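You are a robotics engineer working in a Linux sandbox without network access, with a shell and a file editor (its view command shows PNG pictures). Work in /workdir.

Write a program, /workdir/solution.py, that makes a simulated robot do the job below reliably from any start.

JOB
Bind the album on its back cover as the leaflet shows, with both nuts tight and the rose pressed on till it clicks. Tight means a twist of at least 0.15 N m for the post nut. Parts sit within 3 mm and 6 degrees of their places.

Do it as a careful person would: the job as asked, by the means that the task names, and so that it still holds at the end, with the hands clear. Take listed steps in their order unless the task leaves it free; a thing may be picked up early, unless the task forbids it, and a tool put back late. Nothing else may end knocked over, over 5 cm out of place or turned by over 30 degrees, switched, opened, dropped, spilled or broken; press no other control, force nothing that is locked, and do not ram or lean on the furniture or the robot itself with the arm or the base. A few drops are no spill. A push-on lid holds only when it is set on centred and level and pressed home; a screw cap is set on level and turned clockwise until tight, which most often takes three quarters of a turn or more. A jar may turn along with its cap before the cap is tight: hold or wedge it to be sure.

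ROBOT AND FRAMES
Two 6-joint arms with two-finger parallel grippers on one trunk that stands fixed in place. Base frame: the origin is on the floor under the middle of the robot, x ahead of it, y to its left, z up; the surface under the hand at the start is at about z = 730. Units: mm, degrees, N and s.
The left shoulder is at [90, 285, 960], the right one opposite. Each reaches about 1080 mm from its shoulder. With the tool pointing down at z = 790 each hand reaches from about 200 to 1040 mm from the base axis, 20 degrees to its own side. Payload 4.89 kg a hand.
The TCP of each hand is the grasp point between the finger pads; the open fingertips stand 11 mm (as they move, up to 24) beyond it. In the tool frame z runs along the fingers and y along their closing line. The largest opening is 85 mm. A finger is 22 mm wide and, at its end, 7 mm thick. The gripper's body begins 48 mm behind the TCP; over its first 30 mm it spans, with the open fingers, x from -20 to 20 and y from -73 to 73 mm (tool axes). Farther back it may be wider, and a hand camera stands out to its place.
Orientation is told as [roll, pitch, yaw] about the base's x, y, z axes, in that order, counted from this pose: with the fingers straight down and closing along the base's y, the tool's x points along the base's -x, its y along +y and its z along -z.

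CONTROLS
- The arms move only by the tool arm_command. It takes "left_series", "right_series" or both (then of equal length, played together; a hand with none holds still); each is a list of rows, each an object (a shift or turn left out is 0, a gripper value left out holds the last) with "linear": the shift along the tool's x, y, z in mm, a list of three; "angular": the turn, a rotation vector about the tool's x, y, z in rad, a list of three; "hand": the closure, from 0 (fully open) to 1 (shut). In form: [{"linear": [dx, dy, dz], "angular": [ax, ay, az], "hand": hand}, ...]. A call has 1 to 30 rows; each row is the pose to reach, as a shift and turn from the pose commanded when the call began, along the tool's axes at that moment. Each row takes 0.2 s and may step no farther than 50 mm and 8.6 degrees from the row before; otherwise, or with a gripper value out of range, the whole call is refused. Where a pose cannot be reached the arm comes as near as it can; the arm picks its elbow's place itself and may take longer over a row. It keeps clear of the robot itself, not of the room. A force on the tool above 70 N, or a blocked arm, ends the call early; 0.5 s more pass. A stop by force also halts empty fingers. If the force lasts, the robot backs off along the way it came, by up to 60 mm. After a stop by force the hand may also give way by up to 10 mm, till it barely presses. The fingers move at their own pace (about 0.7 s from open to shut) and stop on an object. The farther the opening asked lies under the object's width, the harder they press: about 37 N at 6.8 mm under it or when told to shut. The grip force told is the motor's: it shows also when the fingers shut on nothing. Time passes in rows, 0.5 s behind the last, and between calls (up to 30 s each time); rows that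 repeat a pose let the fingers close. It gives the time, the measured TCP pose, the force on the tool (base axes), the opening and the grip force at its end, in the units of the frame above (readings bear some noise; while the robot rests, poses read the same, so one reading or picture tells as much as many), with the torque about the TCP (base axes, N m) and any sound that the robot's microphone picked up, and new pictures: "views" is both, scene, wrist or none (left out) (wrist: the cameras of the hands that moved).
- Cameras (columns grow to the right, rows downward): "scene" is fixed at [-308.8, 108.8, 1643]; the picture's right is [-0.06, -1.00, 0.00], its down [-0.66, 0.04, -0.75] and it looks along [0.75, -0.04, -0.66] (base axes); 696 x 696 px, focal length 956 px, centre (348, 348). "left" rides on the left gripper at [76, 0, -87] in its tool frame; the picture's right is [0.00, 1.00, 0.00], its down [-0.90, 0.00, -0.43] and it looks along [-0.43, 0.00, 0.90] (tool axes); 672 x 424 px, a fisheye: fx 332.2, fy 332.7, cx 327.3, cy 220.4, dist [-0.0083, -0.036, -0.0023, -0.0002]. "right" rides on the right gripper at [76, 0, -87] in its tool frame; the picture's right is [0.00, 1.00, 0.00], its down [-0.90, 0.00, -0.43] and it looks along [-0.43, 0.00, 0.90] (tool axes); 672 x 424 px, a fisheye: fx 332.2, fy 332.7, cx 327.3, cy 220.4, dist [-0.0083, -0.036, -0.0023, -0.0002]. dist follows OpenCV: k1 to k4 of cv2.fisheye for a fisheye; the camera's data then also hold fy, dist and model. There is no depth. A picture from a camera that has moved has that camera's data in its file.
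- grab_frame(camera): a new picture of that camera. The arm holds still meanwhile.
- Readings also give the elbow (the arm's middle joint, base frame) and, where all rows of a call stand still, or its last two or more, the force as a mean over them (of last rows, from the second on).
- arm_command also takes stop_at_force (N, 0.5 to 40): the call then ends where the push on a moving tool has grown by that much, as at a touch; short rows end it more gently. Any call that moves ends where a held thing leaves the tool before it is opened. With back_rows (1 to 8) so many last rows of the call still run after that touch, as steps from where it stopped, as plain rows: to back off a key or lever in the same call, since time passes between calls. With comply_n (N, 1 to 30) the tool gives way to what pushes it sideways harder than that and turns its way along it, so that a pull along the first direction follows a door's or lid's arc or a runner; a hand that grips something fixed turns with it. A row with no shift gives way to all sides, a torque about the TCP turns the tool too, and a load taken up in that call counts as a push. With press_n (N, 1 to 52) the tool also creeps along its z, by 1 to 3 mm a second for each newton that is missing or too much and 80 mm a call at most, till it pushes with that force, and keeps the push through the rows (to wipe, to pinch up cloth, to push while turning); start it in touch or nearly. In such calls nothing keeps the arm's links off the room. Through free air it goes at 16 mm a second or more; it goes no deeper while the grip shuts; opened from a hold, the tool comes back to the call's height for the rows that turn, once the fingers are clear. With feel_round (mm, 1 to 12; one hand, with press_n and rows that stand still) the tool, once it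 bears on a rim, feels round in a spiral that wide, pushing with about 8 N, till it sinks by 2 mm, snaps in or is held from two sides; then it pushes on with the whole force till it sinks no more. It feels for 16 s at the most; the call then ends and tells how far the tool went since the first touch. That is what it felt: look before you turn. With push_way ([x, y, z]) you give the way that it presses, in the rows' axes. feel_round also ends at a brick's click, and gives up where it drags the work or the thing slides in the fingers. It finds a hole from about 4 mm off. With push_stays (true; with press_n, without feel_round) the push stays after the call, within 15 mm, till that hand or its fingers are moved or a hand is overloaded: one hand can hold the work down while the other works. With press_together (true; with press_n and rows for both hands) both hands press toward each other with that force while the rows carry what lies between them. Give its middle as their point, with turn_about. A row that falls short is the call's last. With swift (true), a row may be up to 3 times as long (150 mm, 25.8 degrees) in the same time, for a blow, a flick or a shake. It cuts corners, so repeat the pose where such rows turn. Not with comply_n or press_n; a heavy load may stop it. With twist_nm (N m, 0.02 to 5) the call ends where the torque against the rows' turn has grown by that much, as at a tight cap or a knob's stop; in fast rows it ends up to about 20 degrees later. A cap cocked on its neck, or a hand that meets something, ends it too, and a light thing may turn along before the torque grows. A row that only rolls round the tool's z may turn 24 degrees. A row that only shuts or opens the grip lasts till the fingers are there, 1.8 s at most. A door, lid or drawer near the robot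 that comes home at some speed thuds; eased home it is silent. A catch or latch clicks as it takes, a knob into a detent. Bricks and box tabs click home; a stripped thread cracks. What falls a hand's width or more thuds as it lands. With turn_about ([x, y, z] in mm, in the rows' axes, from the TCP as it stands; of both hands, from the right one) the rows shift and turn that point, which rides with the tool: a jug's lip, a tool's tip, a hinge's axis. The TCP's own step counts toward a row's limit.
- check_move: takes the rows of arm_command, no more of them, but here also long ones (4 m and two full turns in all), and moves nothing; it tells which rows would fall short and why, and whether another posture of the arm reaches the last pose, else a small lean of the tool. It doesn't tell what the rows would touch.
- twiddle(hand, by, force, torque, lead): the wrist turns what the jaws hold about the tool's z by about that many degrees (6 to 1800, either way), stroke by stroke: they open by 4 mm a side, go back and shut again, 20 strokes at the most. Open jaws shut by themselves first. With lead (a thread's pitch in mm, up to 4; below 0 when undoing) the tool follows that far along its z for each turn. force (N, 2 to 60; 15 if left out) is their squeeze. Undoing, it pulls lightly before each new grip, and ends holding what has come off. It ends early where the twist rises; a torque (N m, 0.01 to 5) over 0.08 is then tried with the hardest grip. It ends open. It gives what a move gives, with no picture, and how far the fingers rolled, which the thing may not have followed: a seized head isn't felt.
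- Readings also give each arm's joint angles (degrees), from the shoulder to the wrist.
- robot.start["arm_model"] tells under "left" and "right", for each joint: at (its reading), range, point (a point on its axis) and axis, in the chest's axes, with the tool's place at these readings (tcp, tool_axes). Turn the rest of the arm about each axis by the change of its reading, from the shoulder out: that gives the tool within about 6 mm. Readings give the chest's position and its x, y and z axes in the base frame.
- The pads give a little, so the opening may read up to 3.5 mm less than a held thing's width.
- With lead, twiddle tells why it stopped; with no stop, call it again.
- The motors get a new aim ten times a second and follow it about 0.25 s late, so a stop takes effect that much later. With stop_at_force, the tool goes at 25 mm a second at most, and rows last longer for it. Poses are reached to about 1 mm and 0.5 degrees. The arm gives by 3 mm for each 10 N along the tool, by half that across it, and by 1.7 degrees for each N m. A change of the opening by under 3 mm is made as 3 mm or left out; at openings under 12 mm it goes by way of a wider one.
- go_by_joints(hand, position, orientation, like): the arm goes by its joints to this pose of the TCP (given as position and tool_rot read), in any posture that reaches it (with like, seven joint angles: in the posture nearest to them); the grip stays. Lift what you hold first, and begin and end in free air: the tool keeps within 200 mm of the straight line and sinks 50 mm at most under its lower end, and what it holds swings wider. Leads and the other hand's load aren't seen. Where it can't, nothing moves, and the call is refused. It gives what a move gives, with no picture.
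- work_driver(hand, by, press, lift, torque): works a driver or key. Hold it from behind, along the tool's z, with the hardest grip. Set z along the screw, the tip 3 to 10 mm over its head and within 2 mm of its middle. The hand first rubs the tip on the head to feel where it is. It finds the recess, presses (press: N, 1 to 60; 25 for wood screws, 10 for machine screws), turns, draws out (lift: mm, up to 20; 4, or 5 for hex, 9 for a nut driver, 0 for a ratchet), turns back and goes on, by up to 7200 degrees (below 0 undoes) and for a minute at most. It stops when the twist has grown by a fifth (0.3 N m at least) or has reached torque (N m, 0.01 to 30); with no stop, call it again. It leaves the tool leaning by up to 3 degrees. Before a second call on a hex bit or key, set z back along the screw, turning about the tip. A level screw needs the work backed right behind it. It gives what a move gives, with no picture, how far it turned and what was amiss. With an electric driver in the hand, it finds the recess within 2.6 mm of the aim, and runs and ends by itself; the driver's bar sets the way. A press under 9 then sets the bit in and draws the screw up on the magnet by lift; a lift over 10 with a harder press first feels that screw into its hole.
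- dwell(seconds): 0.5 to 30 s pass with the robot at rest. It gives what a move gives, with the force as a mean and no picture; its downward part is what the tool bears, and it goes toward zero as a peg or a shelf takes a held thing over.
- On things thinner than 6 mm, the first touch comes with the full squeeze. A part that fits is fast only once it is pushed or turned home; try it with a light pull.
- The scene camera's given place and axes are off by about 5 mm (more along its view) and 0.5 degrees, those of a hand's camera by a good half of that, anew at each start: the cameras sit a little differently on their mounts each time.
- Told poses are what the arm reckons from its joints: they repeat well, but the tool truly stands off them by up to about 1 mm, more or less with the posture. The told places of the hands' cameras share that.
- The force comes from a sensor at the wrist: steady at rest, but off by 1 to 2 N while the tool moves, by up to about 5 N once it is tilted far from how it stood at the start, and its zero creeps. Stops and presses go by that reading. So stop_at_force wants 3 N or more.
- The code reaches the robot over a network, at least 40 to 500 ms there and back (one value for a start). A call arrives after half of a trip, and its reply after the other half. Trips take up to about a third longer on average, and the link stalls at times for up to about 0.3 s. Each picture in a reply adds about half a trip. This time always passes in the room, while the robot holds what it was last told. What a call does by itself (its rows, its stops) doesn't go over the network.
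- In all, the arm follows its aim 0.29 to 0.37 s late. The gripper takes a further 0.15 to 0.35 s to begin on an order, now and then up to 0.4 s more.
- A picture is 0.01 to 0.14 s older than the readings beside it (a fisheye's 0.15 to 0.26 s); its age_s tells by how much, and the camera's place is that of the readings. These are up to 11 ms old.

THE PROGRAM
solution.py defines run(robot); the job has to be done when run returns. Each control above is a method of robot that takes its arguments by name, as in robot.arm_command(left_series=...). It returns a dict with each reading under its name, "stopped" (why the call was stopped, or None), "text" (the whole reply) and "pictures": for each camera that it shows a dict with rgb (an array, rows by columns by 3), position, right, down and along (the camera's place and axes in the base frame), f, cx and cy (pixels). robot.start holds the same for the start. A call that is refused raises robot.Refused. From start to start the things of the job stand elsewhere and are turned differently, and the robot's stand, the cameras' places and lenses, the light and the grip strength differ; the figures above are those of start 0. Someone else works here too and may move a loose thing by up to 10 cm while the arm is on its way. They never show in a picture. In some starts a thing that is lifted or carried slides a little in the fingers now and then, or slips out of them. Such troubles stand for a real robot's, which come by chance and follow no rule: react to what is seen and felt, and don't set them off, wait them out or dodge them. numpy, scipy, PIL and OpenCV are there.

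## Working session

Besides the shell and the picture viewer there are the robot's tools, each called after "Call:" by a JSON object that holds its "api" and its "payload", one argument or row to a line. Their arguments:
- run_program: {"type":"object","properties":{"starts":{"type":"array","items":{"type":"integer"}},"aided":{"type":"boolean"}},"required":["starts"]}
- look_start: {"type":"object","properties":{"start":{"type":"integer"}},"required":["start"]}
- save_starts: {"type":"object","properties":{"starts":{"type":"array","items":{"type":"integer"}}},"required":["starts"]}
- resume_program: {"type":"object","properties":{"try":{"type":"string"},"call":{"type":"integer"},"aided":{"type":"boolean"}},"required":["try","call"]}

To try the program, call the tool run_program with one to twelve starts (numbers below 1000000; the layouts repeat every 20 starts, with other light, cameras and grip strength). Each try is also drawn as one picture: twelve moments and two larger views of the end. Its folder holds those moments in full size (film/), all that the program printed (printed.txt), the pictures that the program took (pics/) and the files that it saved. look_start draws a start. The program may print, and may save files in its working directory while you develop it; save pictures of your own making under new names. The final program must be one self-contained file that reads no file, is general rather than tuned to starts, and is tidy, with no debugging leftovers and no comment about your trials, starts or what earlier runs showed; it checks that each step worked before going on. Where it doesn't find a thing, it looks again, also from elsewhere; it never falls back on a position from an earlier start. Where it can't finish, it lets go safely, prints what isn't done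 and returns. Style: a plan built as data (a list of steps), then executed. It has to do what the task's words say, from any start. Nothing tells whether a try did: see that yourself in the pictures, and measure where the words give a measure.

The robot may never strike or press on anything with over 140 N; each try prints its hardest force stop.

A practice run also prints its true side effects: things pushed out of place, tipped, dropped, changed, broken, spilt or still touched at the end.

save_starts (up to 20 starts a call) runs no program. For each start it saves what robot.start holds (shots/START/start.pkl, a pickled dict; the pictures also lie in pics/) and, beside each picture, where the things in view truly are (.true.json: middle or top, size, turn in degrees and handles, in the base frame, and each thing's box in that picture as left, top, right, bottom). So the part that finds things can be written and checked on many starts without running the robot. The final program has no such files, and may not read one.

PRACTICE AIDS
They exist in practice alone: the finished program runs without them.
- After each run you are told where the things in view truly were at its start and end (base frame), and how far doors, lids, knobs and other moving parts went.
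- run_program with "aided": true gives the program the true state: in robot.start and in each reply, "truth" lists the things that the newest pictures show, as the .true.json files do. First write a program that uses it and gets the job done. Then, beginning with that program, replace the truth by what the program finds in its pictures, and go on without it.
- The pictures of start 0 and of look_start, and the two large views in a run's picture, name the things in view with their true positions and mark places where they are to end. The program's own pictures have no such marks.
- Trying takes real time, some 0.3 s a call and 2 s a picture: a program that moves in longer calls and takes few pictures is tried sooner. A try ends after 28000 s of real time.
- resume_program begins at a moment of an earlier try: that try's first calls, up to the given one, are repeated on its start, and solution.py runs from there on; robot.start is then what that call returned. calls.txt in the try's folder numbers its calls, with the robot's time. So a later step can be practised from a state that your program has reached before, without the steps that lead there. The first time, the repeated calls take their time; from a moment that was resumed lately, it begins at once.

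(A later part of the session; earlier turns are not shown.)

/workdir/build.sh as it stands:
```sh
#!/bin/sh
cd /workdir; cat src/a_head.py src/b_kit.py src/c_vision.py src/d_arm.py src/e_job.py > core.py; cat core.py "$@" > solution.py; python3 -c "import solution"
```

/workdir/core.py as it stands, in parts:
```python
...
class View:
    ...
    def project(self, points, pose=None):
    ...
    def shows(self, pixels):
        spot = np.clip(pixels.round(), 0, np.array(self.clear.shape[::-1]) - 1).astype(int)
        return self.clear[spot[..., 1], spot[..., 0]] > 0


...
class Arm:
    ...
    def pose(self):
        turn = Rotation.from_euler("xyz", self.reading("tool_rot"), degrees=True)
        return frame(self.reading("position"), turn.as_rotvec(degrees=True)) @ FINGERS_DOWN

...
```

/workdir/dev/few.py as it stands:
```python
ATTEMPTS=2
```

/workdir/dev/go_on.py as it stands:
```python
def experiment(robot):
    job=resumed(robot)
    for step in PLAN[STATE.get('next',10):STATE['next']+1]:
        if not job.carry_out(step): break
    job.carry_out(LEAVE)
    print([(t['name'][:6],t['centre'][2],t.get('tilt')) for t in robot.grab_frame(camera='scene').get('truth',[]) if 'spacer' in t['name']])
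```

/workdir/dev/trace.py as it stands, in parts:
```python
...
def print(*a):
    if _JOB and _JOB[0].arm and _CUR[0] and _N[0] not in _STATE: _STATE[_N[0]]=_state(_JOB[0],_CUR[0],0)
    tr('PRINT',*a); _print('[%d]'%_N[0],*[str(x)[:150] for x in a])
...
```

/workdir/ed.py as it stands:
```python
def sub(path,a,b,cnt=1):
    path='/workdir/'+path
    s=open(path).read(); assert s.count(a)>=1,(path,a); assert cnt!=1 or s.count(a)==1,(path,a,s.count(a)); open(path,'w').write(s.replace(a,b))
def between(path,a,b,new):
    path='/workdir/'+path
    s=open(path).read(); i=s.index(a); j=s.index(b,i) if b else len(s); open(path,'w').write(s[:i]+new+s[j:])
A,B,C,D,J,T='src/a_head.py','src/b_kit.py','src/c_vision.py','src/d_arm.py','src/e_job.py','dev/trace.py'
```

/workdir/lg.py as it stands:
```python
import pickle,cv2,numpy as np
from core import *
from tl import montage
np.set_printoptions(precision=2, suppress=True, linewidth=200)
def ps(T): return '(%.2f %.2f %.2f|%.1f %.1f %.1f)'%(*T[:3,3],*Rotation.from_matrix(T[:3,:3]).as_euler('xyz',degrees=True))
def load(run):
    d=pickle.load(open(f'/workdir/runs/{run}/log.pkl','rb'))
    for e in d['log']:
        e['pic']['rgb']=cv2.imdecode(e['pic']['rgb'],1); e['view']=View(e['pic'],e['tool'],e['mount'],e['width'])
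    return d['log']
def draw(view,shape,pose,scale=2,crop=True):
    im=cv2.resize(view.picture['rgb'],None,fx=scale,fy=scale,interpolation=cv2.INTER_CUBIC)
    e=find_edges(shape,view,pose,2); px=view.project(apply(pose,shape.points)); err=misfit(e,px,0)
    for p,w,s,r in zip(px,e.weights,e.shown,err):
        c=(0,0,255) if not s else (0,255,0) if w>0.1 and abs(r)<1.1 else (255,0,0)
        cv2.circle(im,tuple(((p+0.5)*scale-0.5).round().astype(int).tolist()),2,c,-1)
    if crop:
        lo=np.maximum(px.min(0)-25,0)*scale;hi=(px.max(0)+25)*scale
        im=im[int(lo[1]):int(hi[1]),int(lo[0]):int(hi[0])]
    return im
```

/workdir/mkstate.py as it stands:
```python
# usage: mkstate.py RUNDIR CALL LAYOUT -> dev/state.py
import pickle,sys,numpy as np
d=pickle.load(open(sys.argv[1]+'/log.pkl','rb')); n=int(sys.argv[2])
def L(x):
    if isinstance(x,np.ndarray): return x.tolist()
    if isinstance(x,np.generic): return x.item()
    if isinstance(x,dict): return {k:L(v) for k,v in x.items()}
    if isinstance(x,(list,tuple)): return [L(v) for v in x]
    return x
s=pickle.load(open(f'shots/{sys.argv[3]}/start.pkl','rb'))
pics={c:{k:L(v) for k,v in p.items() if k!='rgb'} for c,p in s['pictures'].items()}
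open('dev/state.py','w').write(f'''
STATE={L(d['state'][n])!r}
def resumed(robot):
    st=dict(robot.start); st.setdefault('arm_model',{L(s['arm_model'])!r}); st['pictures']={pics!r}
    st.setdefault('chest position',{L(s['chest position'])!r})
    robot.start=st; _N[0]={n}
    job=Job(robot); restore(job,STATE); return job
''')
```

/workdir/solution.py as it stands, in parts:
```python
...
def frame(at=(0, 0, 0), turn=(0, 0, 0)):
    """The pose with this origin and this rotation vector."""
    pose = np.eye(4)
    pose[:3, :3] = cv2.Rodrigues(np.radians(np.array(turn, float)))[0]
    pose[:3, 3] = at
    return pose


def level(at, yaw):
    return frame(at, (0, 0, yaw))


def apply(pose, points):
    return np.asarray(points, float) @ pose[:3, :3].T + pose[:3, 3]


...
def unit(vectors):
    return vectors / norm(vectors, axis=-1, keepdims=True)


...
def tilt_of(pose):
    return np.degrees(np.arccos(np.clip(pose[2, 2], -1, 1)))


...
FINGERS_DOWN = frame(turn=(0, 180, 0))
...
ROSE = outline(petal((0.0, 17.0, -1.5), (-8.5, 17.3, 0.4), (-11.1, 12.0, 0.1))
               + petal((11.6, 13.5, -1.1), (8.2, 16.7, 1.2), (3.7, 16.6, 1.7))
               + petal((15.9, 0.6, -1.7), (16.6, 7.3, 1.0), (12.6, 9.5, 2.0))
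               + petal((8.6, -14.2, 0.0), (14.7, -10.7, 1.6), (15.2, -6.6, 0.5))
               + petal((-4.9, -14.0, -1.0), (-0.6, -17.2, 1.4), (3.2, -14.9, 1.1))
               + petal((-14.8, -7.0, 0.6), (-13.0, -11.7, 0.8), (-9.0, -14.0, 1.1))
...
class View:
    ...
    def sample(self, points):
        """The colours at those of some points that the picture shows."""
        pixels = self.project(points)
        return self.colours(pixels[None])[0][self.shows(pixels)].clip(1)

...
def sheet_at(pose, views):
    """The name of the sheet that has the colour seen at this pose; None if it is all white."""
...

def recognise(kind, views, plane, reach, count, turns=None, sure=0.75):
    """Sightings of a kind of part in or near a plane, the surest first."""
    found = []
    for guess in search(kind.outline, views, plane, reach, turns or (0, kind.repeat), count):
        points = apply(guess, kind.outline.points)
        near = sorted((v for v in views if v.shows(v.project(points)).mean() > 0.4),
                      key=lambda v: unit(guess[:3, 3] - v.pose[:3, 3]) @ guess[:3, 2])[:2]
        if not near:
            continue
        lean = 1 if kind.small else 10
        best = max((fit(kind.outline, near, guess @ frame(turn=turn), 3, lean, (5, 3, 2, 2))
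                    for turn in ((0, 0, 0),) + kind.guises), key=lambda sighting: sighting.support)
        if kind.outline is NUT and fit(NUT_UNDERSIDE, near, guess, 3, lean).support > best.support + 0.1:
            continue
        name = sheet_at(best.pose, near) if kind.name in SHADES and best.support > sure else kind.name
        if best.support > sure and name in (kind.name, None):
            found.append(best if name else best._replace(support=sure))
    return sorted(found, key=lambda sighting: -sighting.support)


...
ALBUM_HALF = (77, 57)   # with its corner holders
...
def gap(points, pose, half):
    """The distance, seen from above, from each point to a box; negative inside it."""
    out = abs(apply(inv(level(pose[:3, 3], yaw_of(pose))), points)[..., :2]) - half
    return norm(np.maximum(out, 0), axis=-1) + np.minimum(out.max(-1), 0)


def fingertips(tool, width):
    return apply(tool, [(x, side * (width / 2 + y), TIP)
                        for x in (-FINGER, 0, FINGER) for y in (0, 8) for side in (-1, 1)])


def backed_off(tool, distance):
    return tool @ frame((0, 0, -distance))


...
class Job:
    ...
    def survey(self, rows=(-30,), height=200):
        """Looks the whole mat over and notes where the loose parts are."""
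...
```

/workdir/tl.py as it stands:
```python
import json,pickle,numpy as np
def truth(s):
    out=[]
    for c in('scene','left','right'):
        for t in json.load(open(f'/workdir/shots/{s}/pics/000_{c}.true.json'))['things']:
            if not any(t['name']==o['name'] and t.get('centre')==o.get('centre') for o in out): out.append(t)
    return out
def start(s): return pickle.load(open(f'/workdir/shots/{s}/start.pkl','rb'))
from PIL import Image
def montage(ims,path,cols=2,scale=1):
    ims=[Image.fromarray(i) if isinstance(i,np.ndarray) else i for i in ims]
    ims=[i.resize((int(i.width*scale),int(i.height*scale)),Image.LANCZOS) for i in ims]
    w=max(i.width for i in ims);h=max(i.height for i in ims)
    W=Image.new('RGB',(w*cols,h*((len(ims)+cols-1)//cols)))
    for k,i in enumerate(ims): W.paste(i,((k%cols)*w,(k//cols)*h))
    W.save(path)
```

Call:
{"api": "run_program", "payload": {
  "starts": [1,3,7,8,10,12,14,18],
  "aided": true
}}

```text
start 1: the program ran to its end; ended at 1865 s after 837 calls; force stops 0; side effects: none; picture: runs/041_start1/film.png
truly, at the start (base frame, mm): green album page middle [549.0, 337.0, 742.0], turned 141.0 degrees; spine spacer middle [710.0, 270.0, 739.0], turned 89.0 degrees; yellow album page middle [877.0, -191.0, 742.0], turned -49.0 degrees; spine spacer middle [878.0, 92.0, 740.0], turned -77.0 degrees; pink album page middle [969.0, -99.0, 742.0], turned -43.0 degrees; spine spacer middle [516.0, 76.0, 740.0], turned 138.0 degrees; blue album page middle [488.0, 198.0, 742.0], turned -48.0 degrees; spine spacer middle [750.0, -125.0, 740.0], turned -39.0 degrees; front cover middle [636.0, -42.0, 742.0], turned -44.0 degrees; post nut middle [414.0, 145.0, 742.0], turned -45.0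 degrees; post nut middle [453.0, 115.0, 742.0], turned -32.0 degrees; cover rose middle [755.0, -206.0, 745.0], turned 116.0 degrees; album project board middle [707.0, 28.0, 735.0], turned -45.0 degrees; back cover middle [728.0, 49.0, 767.0], turned -45.0 degrees
truly, at the end (base frame, mm): green album page middle [728.0, 51.0, 746.0], turned -44.0 degrees; spine spacer middle [688.0, 91.0, 758.0], turned 135.0 degrees; yellow album page middle [728.0, 50.0, 757.0], turned -45.0 degrees; spine spacer middle [687.0, 91.0, 770.0], turned -45.0 degrees; pink album page middle [729.0, 51.0, 768.0], turned -45.0 degrees; spine spacer middle [687.0, 90.0, 781.0], turned 135.0 degrees; blue album page middle [728.0, 51.0, 780.0], turned -45.0 degrees; spine spacer middle [688.0, 91.0, 747.0], turned -44.0 degrees; front cover middle [728.0, 51.0, 792.0], turned -45.0 degrees; post nut middle [666.0, 69.0, 795.0], turned -80.0 degrees; post nut middle [710.0, 113.0, 795.0], turned 8.0 degrees; cover rose middle [790.0, -35.0, 745.0], turned 166.0 degrees
[583] press on the rose: the fingers missed the rose
[623] press on the rose: the fingers missed the rose
[705] press on the rose: the fingers missed the rose
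[769] press on the rose: the fingers missed the rose
[833] press on the rose: the fingers missed the rose
[833] Not done: press on the rose
[(758.0, 0), (770.0, 0), (781.0, 0), (747.0, 0)]

start 3: the program ran to its end; ended at 1708 s after 729 calls; force stops 0; side effects: none; picture: runs/041_start3/film.png
truly, at the start (base frame, mm): green album page middle [615.0, 184.0, 742.0], turned -42.0 degrees; spine spacer middle [646.0, 262.0, 734.0], turned -135.0 degrees; yellow album page middle [912.0, -297.0, 742.0], turned -49.0 degrees; spine spacer middle [944.0, -51.0, 740.0], turned -68.0 degrees; pink album page middle [1035.0, -201.0, 742.0], turned 63.0 degrees; spine spacer middle [382.0, 44.0, 738.0], turned 40.0 degrees; blue album page middle [523.0, 92.0, 742.0], turned -48.0 degrees; spine spacer middle [806.0, -226.0, 740.0], turned -39.0 degrees; front cover middle [672.0, -148.0, 742.0], turned -44.0 degrees; post nut middle [449.0, 39.0, 742.0], turned -45.0 degrees; post nut middle [506.0, -50.0, 742.0], turned 84.0 degrees; cover rose middle [823.0, -368.0, 745.0], turned -12.0 degrees; album project board middle [742.0, -78.0, 735.0], turned -45.0 degrees; back cover middle [764.0, -57.0, 767.0], turned -45.0 degrees
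truly, at the end (base frame, mm): green album page middle [764.0, -56.0, 746.0], turned -45.0 degrees; spine spacer middle [724.0, -16.0, 770.0], turned -45.0 degrees; yellow album page middle [765.0, -56.0, 757.0], turned -45.0 degrees; spine spacer middle [724.0, -16.0, 781.0], turned -45.0 degrees; pink album page middle [764.0, -56.0, 768.0], turned -45.0 degrees; spine spacer middle [725.0, -16.0, 758.0], turned 135.0 degrees; blue album page middle [765.0, -56.0, 780.0], turned -45.0 degrees; spine spacer middle [724.0, -17.0, 747.0], turned -45.0 degrees; front cover middle [764.0, -56.0, 792.0], turned -45.0 degrees; post nut middle [702.0, -38.0, 795.0], turned -83.0 degrees; post nut middle [746.0, 6.0, 795.0], turned 62.0 degrees; cover rose middle [814.0, -71.0, 798.0], turned -45.0 degrees
truly, parts that move: door lever turns from 0 (shut) to 40 (open) degrees: -0 at the start, -0 to -0 on the way, -0 at the end
[231] put on the pink page: the pink page has left the hand
[726] The album is bound.
[(770.0, 0), (781.0, 0), (758.0, 0), (747.0, 0)]

start 7: the program ran to its end; ended at 1377 s after 618 calls; force stops 0; side effects: none; picture: runs/041_start7/film.png
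truly, at the start (base frame, mm): green album page middle [596.0, -217.0, 742.0], turned -174.0 degrees; spine spacer middle [550.0, -330.0, 740.0], turned -86.0 degrees; yellow album page middle [435.0, -755.0, 742.0], turned -94.0 degrees; spine spacer middle [610.0, -482.0, 740.0], turned 75.0 degrees; pink album page middle [605.0, -798.0, 742.0], turned -177.0 degrees; spine spacer middle [410.0, -330.0, 740.0], turned -93.0 degrees; blue album page middle [437.0, -175.0, 742.0], turned -96.0 degrees; spine spacer middle [410.0, -630.0, 740.0], turned -84.0 degrees; front cover middle [371.0, -518.0, 742.0], turned -76.0 degrees; post nut middle [332.0, -206.0, 742.0], turned -163.0 degrees; post nut middle [332.0, -261.0, 742.0], turned -126.0 degrees; cover rose middle [313.0, -664.0, 745.0], turned -71.0 degrees; album project board middle [470.0, -480.0, 735.0], turned -90.0 degrees; back cover middle [500.0, -480.0, 767.0], turned -90.0 degrees
truly, at the end (base frame, mm): green album page middle [500.0, -480.0, 746.0], turned -90.0 degrees; spine spacer middle [501.0, -422.0, 770.0], turned -90.0 degrees; yellow album page middle [501.0, -479.0, 757.0], turned -90.0 degrees; spine spacer middle [501.0, -422.0, 758.0], turned 90.0 degrees; pink album page middle [500.0, -479.0, 768.0], turned -90.0 degrees; spine spacer middle [501.0, -422.0, 781.0], turned -90.0 degrees; blue album page middle [501.0, -479.0, 780.0], turned -90.0 degrees; spine spacer middle [501.0, -423.0, 747.0], turned -90.0 degrees; front cover middle [500.0, -479.0, 792.0], turned -91.0 degrees; post nut middle [532.0, -423.0, 795.0], turned 148.0 degrees; post nut middle [470.0, -423.0, 795.0], turned -142.0 degrees; cover rose middle [526.0, -526.0, 798.0], turned -90.0 degrees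; back cover middle [500.0, -480.0, 767.0], turned -90.0 degrees; album project board middle [470.0, -480.0, 735.0], turned -90.0 degrees; album leaflet middle [820.0, -485.0, 863.0], turned -97.0 degrees
[615] The album is bound.
[(770.0, 0), (758.0, 0), (781.0, 0), (747.0, 0)]

start 8: the program ran to its end; ended at 1490 s after 626 calls; force stops 0; side effects: none; picture: runs/041_start8/film.png
truly, at the start (base frame, mm): green album page middle [580.0, 219.0, 742.0], turned -42.0 degrees; spine spacer middle [705.0, 179.0, 740.0], turned -13.0 degrees; yellow album page middle [877.0, -262.0, 742.0], turned -49.0 degrees; spine spacer middle [870.0, -70.0, 740.0], turned 0.0 degrees; pink album page middle [969.0, -170.0, 742.0], turned -43.0 degrees; spine spacer middle [609.0, 78.0, 740.0], turned 117.0 degrees; blue album page middle [488.0, 127.0, 742.0], turned -48.0 degrees; spine spacer middle [724.0, -192.0, 740.0], turned -44.0 degrees; front cover middle [636.0, -113.0, 742.0], turned -44.0 degrees; post nut middle [446.0, 23.0, 742.0], turned 130.0 degrees; post nut middle [384.0, 97.0, 742.0], turned 137.0 degrees; cover rose middle [805.0, -339.0, 745.0], turned -152.0 degrees; album project board middle [707.0, -42.0, 735.0], turned -45.0 degrees; back cover middle [728.0, -21.0, 767.0], turned -45.0 degrees
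truly, at the end (base frame, mm): green album page middle [728.0, -21.0, 746.0], turned -45.0 degrees; spine spacer middle [687.0, 19.0, 770.0], turned -45.0 degrees; yellow album page middle [728.0, -21.0, 757.0], turned -45.0 degrees; spine spacer middle [688.0, 19.0, 781.0], turned -45.0 degrees; pink album page middle [728.0, -21.0, 768.0], turned -44.0 degrees; spine spacer middle [688.0, 19.0, 747.0], turned 135.0 degrees; blue album page middle [728.0, -21.0, 780.0], turned -45.0 degrees; spine spacer middle [688.0, 19.0, 758.0], turned -45.0 degrees; front cover middle [727.0, -21.0, 792.0], turned -45.0 degrees; post nut middle [709.0, 41.0, 795.0], turned 112.0 degrees; post nut middle [666.0, -3.0, 795.0], turned -28.0 degrees; cover rose middle [778.0, -36.0, 798.0], turned -45.0 degrees
solution.py:1560: UserWarning: Gimbal lock detected. Setting third angle to zero since it is not possible to uniquely determine all angles.
  r=f(self,*a,**k); after(self,r,*a); return r
[515] screw on the second nut: the fingers missed the nut
[546] screw on the second nut: stopped in row 20 (right hand): the held thing left the tool; the commanded pose is now the measured one
[623] The album is bound.
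[(770.0, 0), (781.0, 0), (747.0, 0), (758.0, 0)]

start 10: the program ran to its end; ended at 1678 s after 615 calls; force stops 0; side effects: none; picture: runs/041_start10/film.png
truly, at the start (base frame, mm): green album page middle [540.0, 172.0, 742.0], turned 136.0 degrees; spine spacer middle [661.0, 153.0, 740.0], turned 46.0 degrees; yellow album page middle [877.0, -332.0, 742.0], turned -49.0 degrees; spine spacer middle [897.0, -91.0, 740.0], turned -25.0 degrees; pink album page middle [970.0, -201.0, 742.0], turned -118.0 degrees; spine spacer middle [559.0, -50.0, 740.0], turned -48.0 degrees; blue album page middle [488.0, 57.0, 742.0], turned -48.0 degrees; spine spacer middle [770.0, -223.0, 740.0], turned 143.0 degrees; front cover middle [636.0, -184.0, 742.0], turned -44.0 degrees; post nut middle [425.0, -15.0, 742.0], turned -61.0 degrees; post nut middle [456.0, -39.0, 742.0], turned -45.0 degrees; cover rose middle [825.0, -152.0, 745.0], turned 43.0 degrees; album project board middle [707.0, -113.0, 735.0], turned -45.0 degrees; back cover middle [728.0, -92.0, 767.0], turned -45.0 degrees
truly, at the end (base frame, mm): green album page middle [728.0, -91.0, 746.0], turned -45.0 degrees; spine spacer middle [688.0, -51.0, 758.0], turned 135.0 degrees; yellow album page middle [729.0, -91.0, 757.0], turned -45.0 degrees; spine spacer middle [689.0, -51.0, 781.0], turned -45.0 degrees; pink album page middle [729.0, -92.0, 768.0], turned -45.0 degrees; spine spacer middle [689.0, -50.0, 747.0], turned 135.0 degrees; blue album page middle [729.0, -91.0, 780.0], turned -45.0 degrees; spine spacer middle [689.0, -52.0, 770.0], turned 135.0 degrees; front cover middle [728.0, -92.0, 792.0], turned -45.0 degrees; post nut middle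 [710.0, -29.0, 795.0], turned -118.0 degrees; post nut middle [666.0, -73.0, 795.0], turned -86.0 degrees; cover rose middle [779.0, -106.0, 798.0], turned -45.0 degrees
[58] put on the green page: stopped in row 5 (right hand): the held thing left the tool; the commanded pose is now the measured one
[612] The album is bound.
[(758.0, 0), (781.0, 0), (747.0, 0), (770.0, 0)]

start 12: the program ran to its end; ended at 1608 s after 724 calls; force stops 0; side effects: none; picture: runs/041_start12/film.png
truly, at the start (base frame, mm): green album page middle [577.0, 378.0, 742.0], turned 125.0 degrees; spine spacer middle [693.0, 226.0, 740.0], turned -41.0 degrees; yellow album page middle [904.0, -185.0, 742.0], turned 27.0 degrees; spine spacer middle [702.0, 173.0, 740.0], turned -36.0 degrees; pink album page middle [1026.0, -86.0, 742.0], turned -44.0 degrees; spine spacer middle [594.0, 127.0, 740.0], turned -48.0 degrees; blue album page middle [523.0, 233.0, 742.0], turned -48.0 degrees; spine spacer middle [771.0, -122.0, 740.0], turned 140.0 degrees; front cover middle [672.0, -7.0, 742.0], turned -44.0 degrees; post nut middle [396.0, 216.0, 742.0], turned -15.0 degrees; post nut middle [447.0, 160.0, 742.0], turned 21.0 degrees; cover rose middle [924.0, -37.0, 745.0], turned -139.0 degrees; album project board middle [742.0, 64.0, 735.0], turned -45.0 degrees; back cover middle [764.0, 85.0, 767.0], turned -45.0 degrees
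truly, at the end (base frame, mm): green album page middle [764.0, 85.0, 746.0], turned -45.0 degrees; spine spacer middle [723.0, 125.0, 747.0], turned -45.0 degrees; yellow album page middle [764.0, 85.0, 757.0], turned -45.0 degrees; spine spacer middle [723.0, 126.0, 781.0], turned -45.0 degrees; pink album page middle [764.0, 84.0, 768.0], turned -45.0 degrees; spine spacer middle [723.0, 125.0, 758.0], turned -45.0 degrees; blue album page middle [764.0, 85.0, 780.0], turned -45.0 degrees; spine spacer middle [723.0, 125.0, 770.0], turned 135.0 degrees; front cover middle [763.0, 85.0, 792.0], turned -45.0 degrees; post nut middle [745.0, 147.0, 795.0], turned -53.0 degrees; post nut middle [701.0, 103.0, 795.0], turned -14.0 degrees; cover rose middle [814.0, 71.0, 798.0], turned -46.0 degrees
[721] The album is bound.
[]

start 14: the program ran to its end; ended at 1391 s after 597 calls; force stops 0; side effects: none; picture: runs/041_start14/film.png
truly, at the start (base frame, mm): green album page middle [556.0, -166.0, 742.0], turned -32.0 degrees; spine spacer middle [575.0, -279.0, 740.0], turned -92.0 degrees; yellow album page middle [385.0, -705.0, 742.0], turned -94.0 degrees; spine spacer middle [577.0, -484.0, 740.0], turned -30.0 degrees; pink album page middle [546.0, -701.0, 742.0], turned -3.0 degrees; spine spacer middle [360.0, -280.0, 740.0], turned -93.0 degrees; blue album page middle [385.0, -155.0, 742.0], turned -93.0 degrees; spine spacer middle [388.0, -574.0, 740.0], turned -110.0 degrees; front cover middle [320.0, -430.0, 742.0], turned -89.0 degrees; post nut middle [282.0, -218.0, 742.0], turned -17.0 degrees; post nut middle [277.0, -94.0, 742.0], turned 39.0 degrees; cover rose middle [281.0, -659.0, 745.0], turned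 134.0 degrees; folded yellow t-shirt middle [455.0, -955.0, 761.0], turned -89.0 degrees
truly, at the end (base frame, mm): green album page middle [450.0, -430.0, 746.0], turned -90.0 degrees; spine spacer middle [451.0, -373.0, 770.0], turned -90.0 degrees; yellow album page middle [450.0, -430.0, 757.0], turned -90.0 degrees; spine spacer middle [450.0, -373.0, 758.0], turned -90.0 degrees; pink album page middle [451.0, -429.0, 768.0], turned -90.0 degrees; spine spacer middle [450.0, -373.0, 747.0], turned -90.0 degrees; blue album page middle [450.0, -430.0, 780.0], turned -90.0 degrees; spine spacer middle [450.0, -373.0, 781.0], turned -90.0 degrees; front cover middle [451.0, -429.0, 792.0], turned -90.0 degrees; post nut middle [481.0, -373.0, 795.0], turned -56.0 degrees; post nut middle [419.0, -373.0, 795.0], turned 25.0 degrees; cover rose middle [477.0, -475.0, 798.0], turned -90.0 degrees; back cover middle [450.0, -430.0, 767.0], turned -90.0 degrees; album project board middle [420.0, -430.0, 735.0], turned -90.0 degrees; album leaflet middle [799.0, -433.0, 863.0], turned -95.0 degrees
solution.py:1560: UserWarning: Gimbal lock detected. Setting third angle to zero since it is not possible to uniquely determine all angles.
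  r=f(self,*a,**k); after(self,r,*a); return r
[594] The album is bound.
[(770.0, 0), (758.0, 0), (747.0, 0), (781.0, 0)]

start 18: the program ran to its end; ended at 2613 s after 1087 calls; force stops 0; side effects: none; picture: runs/041_start18/film.png
truly, at the start (base frame, mm): green album page middle [585.0, -183.0, 742.0], turned -63.0 degrees; spine spacer middle [550.0, -330.0, 740.0], turned -86.0 degrees; yellow album page middle [435.0, -755.0, 742.0], turned -94.0 degrees; spine spacer middle [645.0, -580.0, 739.0], turned 113.0 degrees; pink album page middle [570.0, -785.0, 742.0], turned 84.0 degrees; spine spacer middle [410.0, -330.0, 740.0], turned -93.0 degrees; blue album page middle [435.0, -205.0, 742.0], turned -93.0 degrees; spine spacer middle [420.0, -609.0, 740.0], turned 156.0 degrees; front cover middle [370.0, -480.0, 742.0], turned -89.0 degrees; post nut middle [319.0, -202.0, 742.0], turned -63.0 degrees; post nut middle [325.0, -274.0, 742.0], turned -8.0 degrees; cover rose middle [311.0, -599.0, 745.0], turned -39.0 degrees; folded yellow t-shirt middle [505.0, -1004.0, 761.0], turned -89.0 degrees; folded yellow t-shirt middle [515.0, -1000.0, 740.0], turned -91.0 degrees
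truly, at the end (base frame, mm): green album page middle [501.0, -479.0, 746.0], turned -90.0 degrees; spine spacer middle [500.0, -423.0, 770.0], turned -90.0 degrees; yellow album page middle [500.0, -480.0, 757.0], turned -90.0 degrees; spine spacer middle [501.0, -423.0, 747.0], turned 90.0 degrees; pink album page middle [501.0, -479.0, 768.0], turned -90.0 degrees; spine spacer middle [501.0, -423.0, 781.0], turned 90.0 degrees; blue album page middle [501.0, -480.0, 780.0], turned -90.0 degrees; spine spacer middle [500.0, -423.0, 758.0], turned 90.0 degrees; front cover middle [500.0, -479.0, 792.0], turned -91.0 degrees; post nut middle [531.0, -422.0, 795.0], turned -5.0 degrees; post nut middle [460.0, -416.0, 797.0], turned -1.0 degrees; cover rose middle [311.0, -599.0, 745.0], turned -39.0 degrees; back cover middle [500.0, -479.0, 767.0], turned -90.0 degrees; album project board middle [470.0, -480.0, 735.0], turned -90.0 degrees; album leaflet middle [834.0, -429.0, 863.0], turned -97.0 degrees
[202] put on the second spacer: the fingers missed the spacer
[211] put on the second spacer: the fingers met something over the spacer
solution.py:1560: UserWarning: Gimbal lock detected. Setting third angle to zero since it is not possible to uniquely determine all angles.
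  r=f(self,*a,**k); after(self,r,*a); return r
[729] screw on the second nut: no loose nut is to be seen
[815] screw on the second nut: no loose nut is to be seen
[900] screw on the second nut: no loose nut is to be seen
[987] screw on the second nut: no loose nut is to be seen
[1084] screw on the second nut: no loose nut is to be seen
[1084] Not done: screw on the second nut; press on the rose
[(770.0, 0), (747.0, 0), (781.0, 0), (758.0, 0)]
```

```bash
cd /workdir; cat runs/041_*/trace.txt | grep -c "TEST DROP"; cat runs/041_*/trace.txt | grep -E -o "TOPPLED|PUSHED" | sort | uniq -c; ./w 041_start1 555 625 130 | grep -v "  >" | head -14; ./tr 041_start18 130 | grep -A4 "second nut: TEST" | head -8; cat > /tmp/a.py <<'E'
from lg import *
ims=[]
for run,lo,hi,p in (('041_start1',560,600,(790,-35,748)),('041_start18',630,700,(460,-416,800))):
    L=[e for e in load(run) if lo<=e['n']<=hi and e['view'].shows(e['view'].project(np.array([p],float)))[0]]
    L=sorted(L,key=lambda e:norm(e['view'].pose[:3,3]-p))[:4]; print([e['n'] for e in L])
    for e in L:
        c=e['view'].project(np.array([p],float))[0].round().astype(int)
        im=np.pad(e['pic']['rgb'],((200,200),(200,200),(0,0)))
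        ims.append(im[c[1]+200-70:c[1]+200+70,c[0]+200-90:c[0]+200+90])
montage(ims,'v/a.png',4,1.7)
E
./py /tmp/a.py
```

```text
63
      2 PUSHED
      5 TOPPLED
== 041_start1
[559] EXAMINE rose [791.72 -34.77 741.4 ] ('(791.00 -34.33 742.19|0.0 0.0 6.4)', (0.0))
[560] CHOOSE rose right direct (0.00 -0.00 -15.00|0.0 0.0 30.0)
[562]   follow False (791.00 -34.33 742.19|0.0 0.0 6.4) s0.38
[566] LOOKFOR rose (104.32 -14.62 2.39|0.0 0.0 51.4) -> (103.25 -15.05 1.67|0.1 1.5 -77.0) 
[577] EXAMINE rose [789.94 -33.88 741.47] ('(791.09 -34.27 744.37|180.0 0.0 -62.3)', (180.0))
[583] PRINT press on the rose: the fingers missed the rose
[589]   cover (-0.68 0.39 49.12|-0.2 0.2 0.4) s0.73 49.349999999999994
[599] survey ros(789.93 -34.07 741.33|0.0 1.2 -121.5)
[600] CHOOSE rose right direct (0.00 0.00 -15.00|0.0 0.0 -90.0)
[602]   follow False (789.93 -34.07 741.33|0.0 1.2 -121.5) s0.55
[606] LOOKFOR rose (103.38 -15.19 1.53|0.0 1.2 -76.5) -> (103.40 -15.09 1.00|0.4 1.2 -77.0) 
[617] EXAMINE rose [790.02 -34.01 740.8 ] ('(790.99 -34.07 744.27|180.0 0.0 117.9)', (180.0))
[623] PRINT press on the rose: the fingers missed the rose
[610] PRINT screw on the second nut: TEST DROP
[615] LOOKFOR nut (-56.73 -31.08 78.41|-0.1 0.1 -15.1) -> None 
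[622] LOOKFOR nut (-56.73 -31.08 78.41|-0.1 0.1 -15.1) -> None 
[633] EXAMINE nut [ 276.88 -513.27  746.1 ] False
[643] survey ros(311.24 -599.85 746.93|-0.0 0.6 -39.4)
[568, 562, 574, 572]
[696, 687, 658, 633]
```

View /workdir/v/a.png

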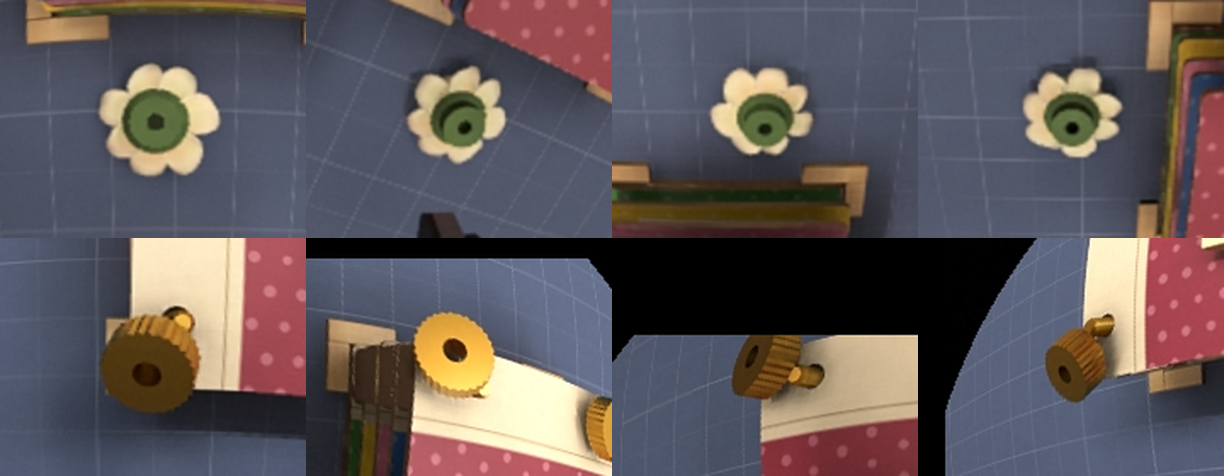

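```bash
cd /workdir && ./w 041_start1 577 584 170; ./w 041_start1 617 624 170;  sed -n '/def take_by_the_belt/,/def tip_upward/p' src/e_job.py; cat runs/0*/trace.txt | grep -A3 "EXAMINE rose.*(180" | grep -E "lifted|PRINT" | cut -c1-100 | head
```

```text
== 041_start1
[577] EXAMINE rose [789.94 -33.88 741.47] ('(791.09 -34.27 744.37|180.0 0.0 -62.3)', (180.0))
[582]   >  {saf: 6} [781.8, -36.5, 781.9] [3.9, -3.9, 2.3] [0.16, 0.27, 0.03] 42.8 [' touch']
[583] PRINT press on the rose: the fingers missed the rose
== 041_start1
[617] EXAMINE rose [790.02 -34.01 740.8 ] ('(790.99 -34.07 744.27|180.0 0.0 117.9)', (180.0))
[622]   >  {saf: 6} [781.8, -36.2, 782.1] [3.1, -4.2, 2.0] [0.17, 0.3, 0.06] 42.4 [' touch']
[623] PRINT press on the rose: the fingers missed the rose
    def take_by_the_belt(self, kind, pose):
        """Takes an overturned part across its rim, with its top toward the camera's side."""
        arm, top, middle = self.arm, pose[:3, 2], apply(pose, kind.body.belt)
        flat = tilt_of(pose) > 150
        turns = ANY_TURN if flat else np.degrees(np.arctan2(-top[1], -top[0])) + (0, 13, -13)
        bite = frame((7, 0, TIP - 2) if flat else (-3, 0, TIP - 3.5))
        for lean, turn in product((-30, -20, -10, 0, 10), turns):
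            tool = level(middle, turn) @ FINGERS_DOWN @ frame(turn=(0, lean, 0)) @ inv(bite)
            room = self.crowding(fingertips(tool, kind.widths[0] + ROOM), None).min()
            if (room > -8 and arm.reaches(tool) and self.clears_album(tool, kind.widths[0])
                    and self.can_approach(tool)):
                self.travel(self.aloft(backed_off(tool, 70)), width=kind.widths[0] + ROOM + 3)
                arm.go(backed_off(tool, 25), pace=20)
                arm.move(tool, pace=4, stop_at_force=6)
                return self.lift(Part(kind, pose), kind.widths[0], False)
        raise Trouble(f"the overturned {kind.name} is out of reach")

    def tip_upward(self):
[583] PRINT press on the rose: the fingers missed the rose
[623] PRINT press on the rose: the fingers missed the rose
[705] PRINT press on the rose: the fingers missed the rose
[833] PRINT press on the rose: the fingers missed the rose
```

```bash
cd /workdir && cat > /tmp/e.py <<'E'
from ed import *
sub(J,'''        for lean, turn in product((-30, -20, -10, 0, 10), turns):
            tool = level(middle, turn) @ FINGERS_DOWN @ frame(turn=(0, lean, 0)) @ inv(bite)
''','''        tools = [level(middle, turn) @ FINGERS_DOWN @ frame(turn=(0, lean, 0)) @ inv(bite)
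                 for lean, turn in product((-30, -20, -10, 0, 10), turns)]

        def overhang(tool):
            """How far the fingers' knuckles reach over the album."""
            return max(0, -gap(fingertips(backed_off(tool, 45), 85), self.album, ALBUM_HALF).min())

        for tool in sorted(tools, key=overhang):
''')
E
./py /tmp/e.py; ./py mkstate.py runs/041_start1 583 1 && ./build.sh dev/trace.py dev/state.py dev/go_on.py dev/few.py; sed -i 's/^ATTEMPTS=2/ATTEMPTS=4/' solution.py
```

```text
(no output)
```

Call:
{"api": "resume_program", "payload": {
  "try": "041_start1",
  "call": 583,
  "aided": true
}}

```text
start 1: the program ran to its end; ended at 2409 s after 468 calls; force stops 1, the hardest at 70 N; side effects: none; picture: runs/042_start1/film.png
truly, at the start (base frame, mm): green album page middle [549.0, 337.0, 742.0], turned 141.0 degrees; spine spacer middle [710.0, 270.0, 739.0], turned 89.0 degrees; yellow album page middle [877.0, -191.0, 742.0], turned -49.0 degrees; spine spacer middle [878.0, 92.0, 740.0], turned -77.0 degrees; pink album page middle [969.0, -99.0, 742.0], turned -43.0 degrees; spine spacer middle [516.0, 76.0, 740.0], turned 138.0 degrees; blue album page middle [488.0, 198.0, 742.0], turned -48.0 degrees; spine spacer middle [750.0, -125.0, 740.0], turned -39.0 degrees; front cover middle [636.0, -42.0, 742.0], turned -44.0 degrees; post nut middle [414.0, 145.0, 742.0], turned -45.0 degrees; post nut middle [453.0, 115.0, 742.0], turned -32.0 degrees; cover rose middle [755.0, -206.0, 745.0], turned 116.0 degrees; album project board middle [707.0, 28.0, 735.0], turned -45.0 degrees; back cover middle [728.0, 49.0, 767.0], turned -45.0 degrees
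truly, at the end (base frame, mm): green album page middle [728.0, 51.0, 746.0], turned -44.0 degrees; spine spacer middle [688.0, 90.0, 758.0], turned 136.0 degrees; yellow album page middle [728.0, 49.0, 757.0], turned -45.0 degrees; spine spacer middle [687.0, 90.0, 770.0], turned -45.0 degrees; pink album page middle [729.0, 50.0, 769.0], turned -44.0 degrees; spine spacer middle [687.0, 89.0, 781.0], turned 135.0 degrees; blue album page middle [728.0, 50.0, 780.0], turned -45.0 degrees; spine spacer middle [688.0, 90.0, 747.0], turned -44.0 degrees; front cover middle [728.0, 50.0, 792.0], turned -45.0 degrees; post nut middle [666.0, 68.0, 795.0], turned -80.0 degrees; post nut middle [710.0, 112.0, 795.0], turned 8.0 degrees; cover rose middle [790.0, -9.0, 745.0], turned 48.0 degrees
[645] press on the rose: the fingers missed the rose
[770] press on the rose: no loose rose is to be seen
[903] press on the rose: no loose rose is to be seen
[1049] press on the rose: no loose rose is to be seen
[1051] [('spine ', 758.0, 0), ('spine ', 770.0, 0), ('spine ', 781.0, 0), ('spine ', 747.0, 0)]
```

```bash
cd /workdir; ./w 042_start1 583 720 150 | grep -v "False$" | cut -c1-150 | head -22
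```

```text
== 042_start1
[589]   cover (-0.64 0.16 48.90|0.2 0.1 0.3) s0.60 49.349999999999994
[599] survey ros(790.00 -34.03 741.63|-0.3 1.4 -121.5)
[600] CHOOSE rose right direct (0.00 0.00 -15.00|0.0 0.0 -105.0)
[602]   follow False (790.00 -34.03 741.63|-0.3 1.4 -121.5) s0.55
[606] LOOKFOR rose (103.40 -15.12 1.83|-0.3 1.4 -76.5) -> (103.30 -15.08 1.51|-0.0 1.5 -76.7) 
[617] EXAMINE rose [789.95 -33.93 741.31] ('(790.92 -34.03 742.18|0.0 0.0 114.6)', (0.0))
[618] CHOOSE rose right direct (0.00 0.00 -15.00|0.0 0.0 135.0)
[620]   follow True (790.71 -34.00 740.70|0.0 0.0 -123.1) s0.47
[623]   follow False (790.71 -34.00 740.70|0.0 0.0 -123.1) s0.32
[628] LOOKFOR rose (103.88 -14.60 0.90|0.0 0.0 -78.1) -> (103.18 -15.10 2.13|-0.1 0.9 -76.5) 
[639] EXAMINE rose [789.86 -33.86 741.93] ('(791.07 -34.16 744.46|-180.0 0.0 -134.4)', (180.0))
[645]   >  {} [792.6, -38.2, 770.8] [0.1, 0.2, 0.7] [-0.03, 0.01, -0.02] 0.0 ['stops so far: 1, the hardest at 70 N', ' the force on the tool passed i
[645] PRINT press on the rose: the fingers missed the rose
[652]   cover (-0.73 0.28 49.06|-0.0 -0.0 0.3) s0.68 49.349999999999994
[662] survey
```

```bash
cd /workdir && cat > /tmp/e.py <<'E'
from ed import *
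sub(J,'''        flat = tilt_of(pose) > 150
''','''        flat = tilt_of(pose) > 150
        if flat:
            middle[2] = apply(pose, kind.body.points)[:, 2].min() + 4.5
''')
sub(C,'''def recognise(''','''def shows_calyx(rose, views):
    """Whether a rose at this pose is green in the middle, as it is from below."""
    middle = apply(rose, list(product((-6, -3, 3, 6), (-6, -3, 3, 6), (3,))))
    red, green, _ = np.concatenate([view.sample(middle) for view in views]).sum(0)
    return green > 1.2 * red


def recognise(''')
sub(C,'''        name = sheet_at(best.pose, near) if''','''        if kind.outline is ROSE and shows_calyx(best.pose, near):
            continue
        name = sheet_at(best.pose, near) if''')
E
./py /tmp/e.py; ./build.sh; cat > /tmp/a.py <<'E'
from lg import *
import re,glob,os
out=[]
for d in sorted(glob.glob('runs/0*')):
    if not os.path.exists(d+'/trace.txt'): continue
    ms=re.findall(r'\[(\d+)\] survey.*ros\((.*?)\|',open(d+'/trace.txt').read())
    if not ms: continue
    L=load(d[5:])
    for n,p in (ms[0],ms[-1]):
        P=frame([float(x) for x in p.split()])
        vs=sorted([e['view'] for e in L if e['n']<=int(n)][-5:],key=lambda v:unit(P[:3,3]-v.pose[:3,3])[2])[:2]
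        c=np.concatenate([v.sample(apply(P,list(product((-6,-3,3,6),(-6,-3,3,6),(3,))))) for v in vs]).sum(0)
        if c[0]: out.append((round(float(c[1]/c[0]),2),d[5:]))
print(len(out),sorted(out)[-8:])
E
./py /tmp/a.py; ./build.sh dev/trace.py dev/state.py dev/go_on.py; cat >> solution.py <<'E'
_p3=print
def print(*a):
    _p3(*a)
    if 'rose:' in str(a[0]): raise SystemError('stop')
E
```

```text
164 [(0.94, '022_start72'), (0.94, '022_start79'), (0.94, '022_start79'), (0.95, '013_start44'), (0.97, '013_start44'), (1.15, '041_start1'), (1.15, '042_start1'), (1.15, '042_start1')]
```

Call:
{"api": "resume_program", "payload": {
  "try": "041_start1",
  "call": 583,
  "aided": true
}}

```text
start 1: the program ran to its end; ended at 1623 s after 125 calls; force stops 0; side effects: none; picture: runs/043_start1/film.png
truly, at the start (base frame, mm): green album page middle [549.0, 337.0, 742.0], turned 141.0 degrees; spine spacer middle [710.0, 270.0, 739.0], turned 89.0 degrees; yellow album page middle [877.0, -191.0, 742.0], turned -49.0 degrees; spine spacer middle [878.0, 92.0, 740.0], turned -77.0 degrees; pink album page middle [969.0, -99.0, 742.0], turned -43.0 degrees; spine spacer middle [516.0, 76.0, 740.0], turned 138.0 degrees; blue album page middle [488.0, 198.0, 742.0], turned -48.0 degrees; spine spacer middle [750.0, -125.0, 740.0], turned -39.0 degrees; front cover middle [636.0, -42.0, 742.0], turned -44.0 degrees; post nut middle [414.0, 145.0, 742.0], turned -45.0 degrees; post nut middle [453.0, 115.0, 742.0], turned -32.0 degrees; cover rose middle [755.0, -206.0, 745.0], turned 116.0 degrees; album project board middle [707.0, 28.0, 735.0], turned -45.0 degrees; back cover middle [728.0, 49.0, 767.0], turned -45.0 degrees
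truly, at the end (base frame, mm): green album page middle [729.0, 51.0, 746.0], turned -44.0 degrees; spine spacer middle [688.0, 90.0, 758.0], turned 136.0 degrees; yellow album page middle [728.0, 49.0, 757.0], turned -45.0 degrees; spine spacer middle [688.0, 90.0, 770.0], turned -44.0 degrees; pink album page middle [729.0, 50.0, 769.0], turned -44.0 degrees; spine spacer middle [688.0, 89.0, 781.0], turned 135.0 degrees; blue album page middle [729.0, 50.0, 780.0], turned -45.0 degrees; spine spacer middle [688.0, 90.0, 747.0], turned -43.0 degrees; front cover middle [728.0, 50.0, 792.0], turned -45.0 degrees; post nut middle [666.0, 68.0, 795.0], turned -80.0 degrees; post nut middle [710.0, 112.0, 795.0], turned 8.0 degrees; cover rose middle [779.0, 36.0, 798.0], turned -45.0 degrees
solution.py:1577: UserWarning: Gimbal lock detected. Setting third angle to zero since it is not possible to uniquely determine all angles.
  r=f(self,*a,**k); after(self,r,*a); return r
[708] [('spine ', 758.0, 0), ('spine ', 770.0, 0), ('spine ', 781.0, 0), ('spine ', 747.0, 0)]
```

```bash
cd /workdir && sed -i 's/return green > 1.2 \* red/return green > 1.08 * red/' src/c_vision.py && ./build.sh && grep -n "1.08 \* red" solution.py && awk 'length>110{print FNR": "length}' solution.py; grep -n -i -E "development|pickle|open\(|truth|debug|trial" solution.py; wc -l solution.py; rm -rf src_044 && cp -r src src_044 && cp solution.py src_044/solution_clean.py
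```

```text
444:    return green > 1.08 * red
1555 solution.py
```

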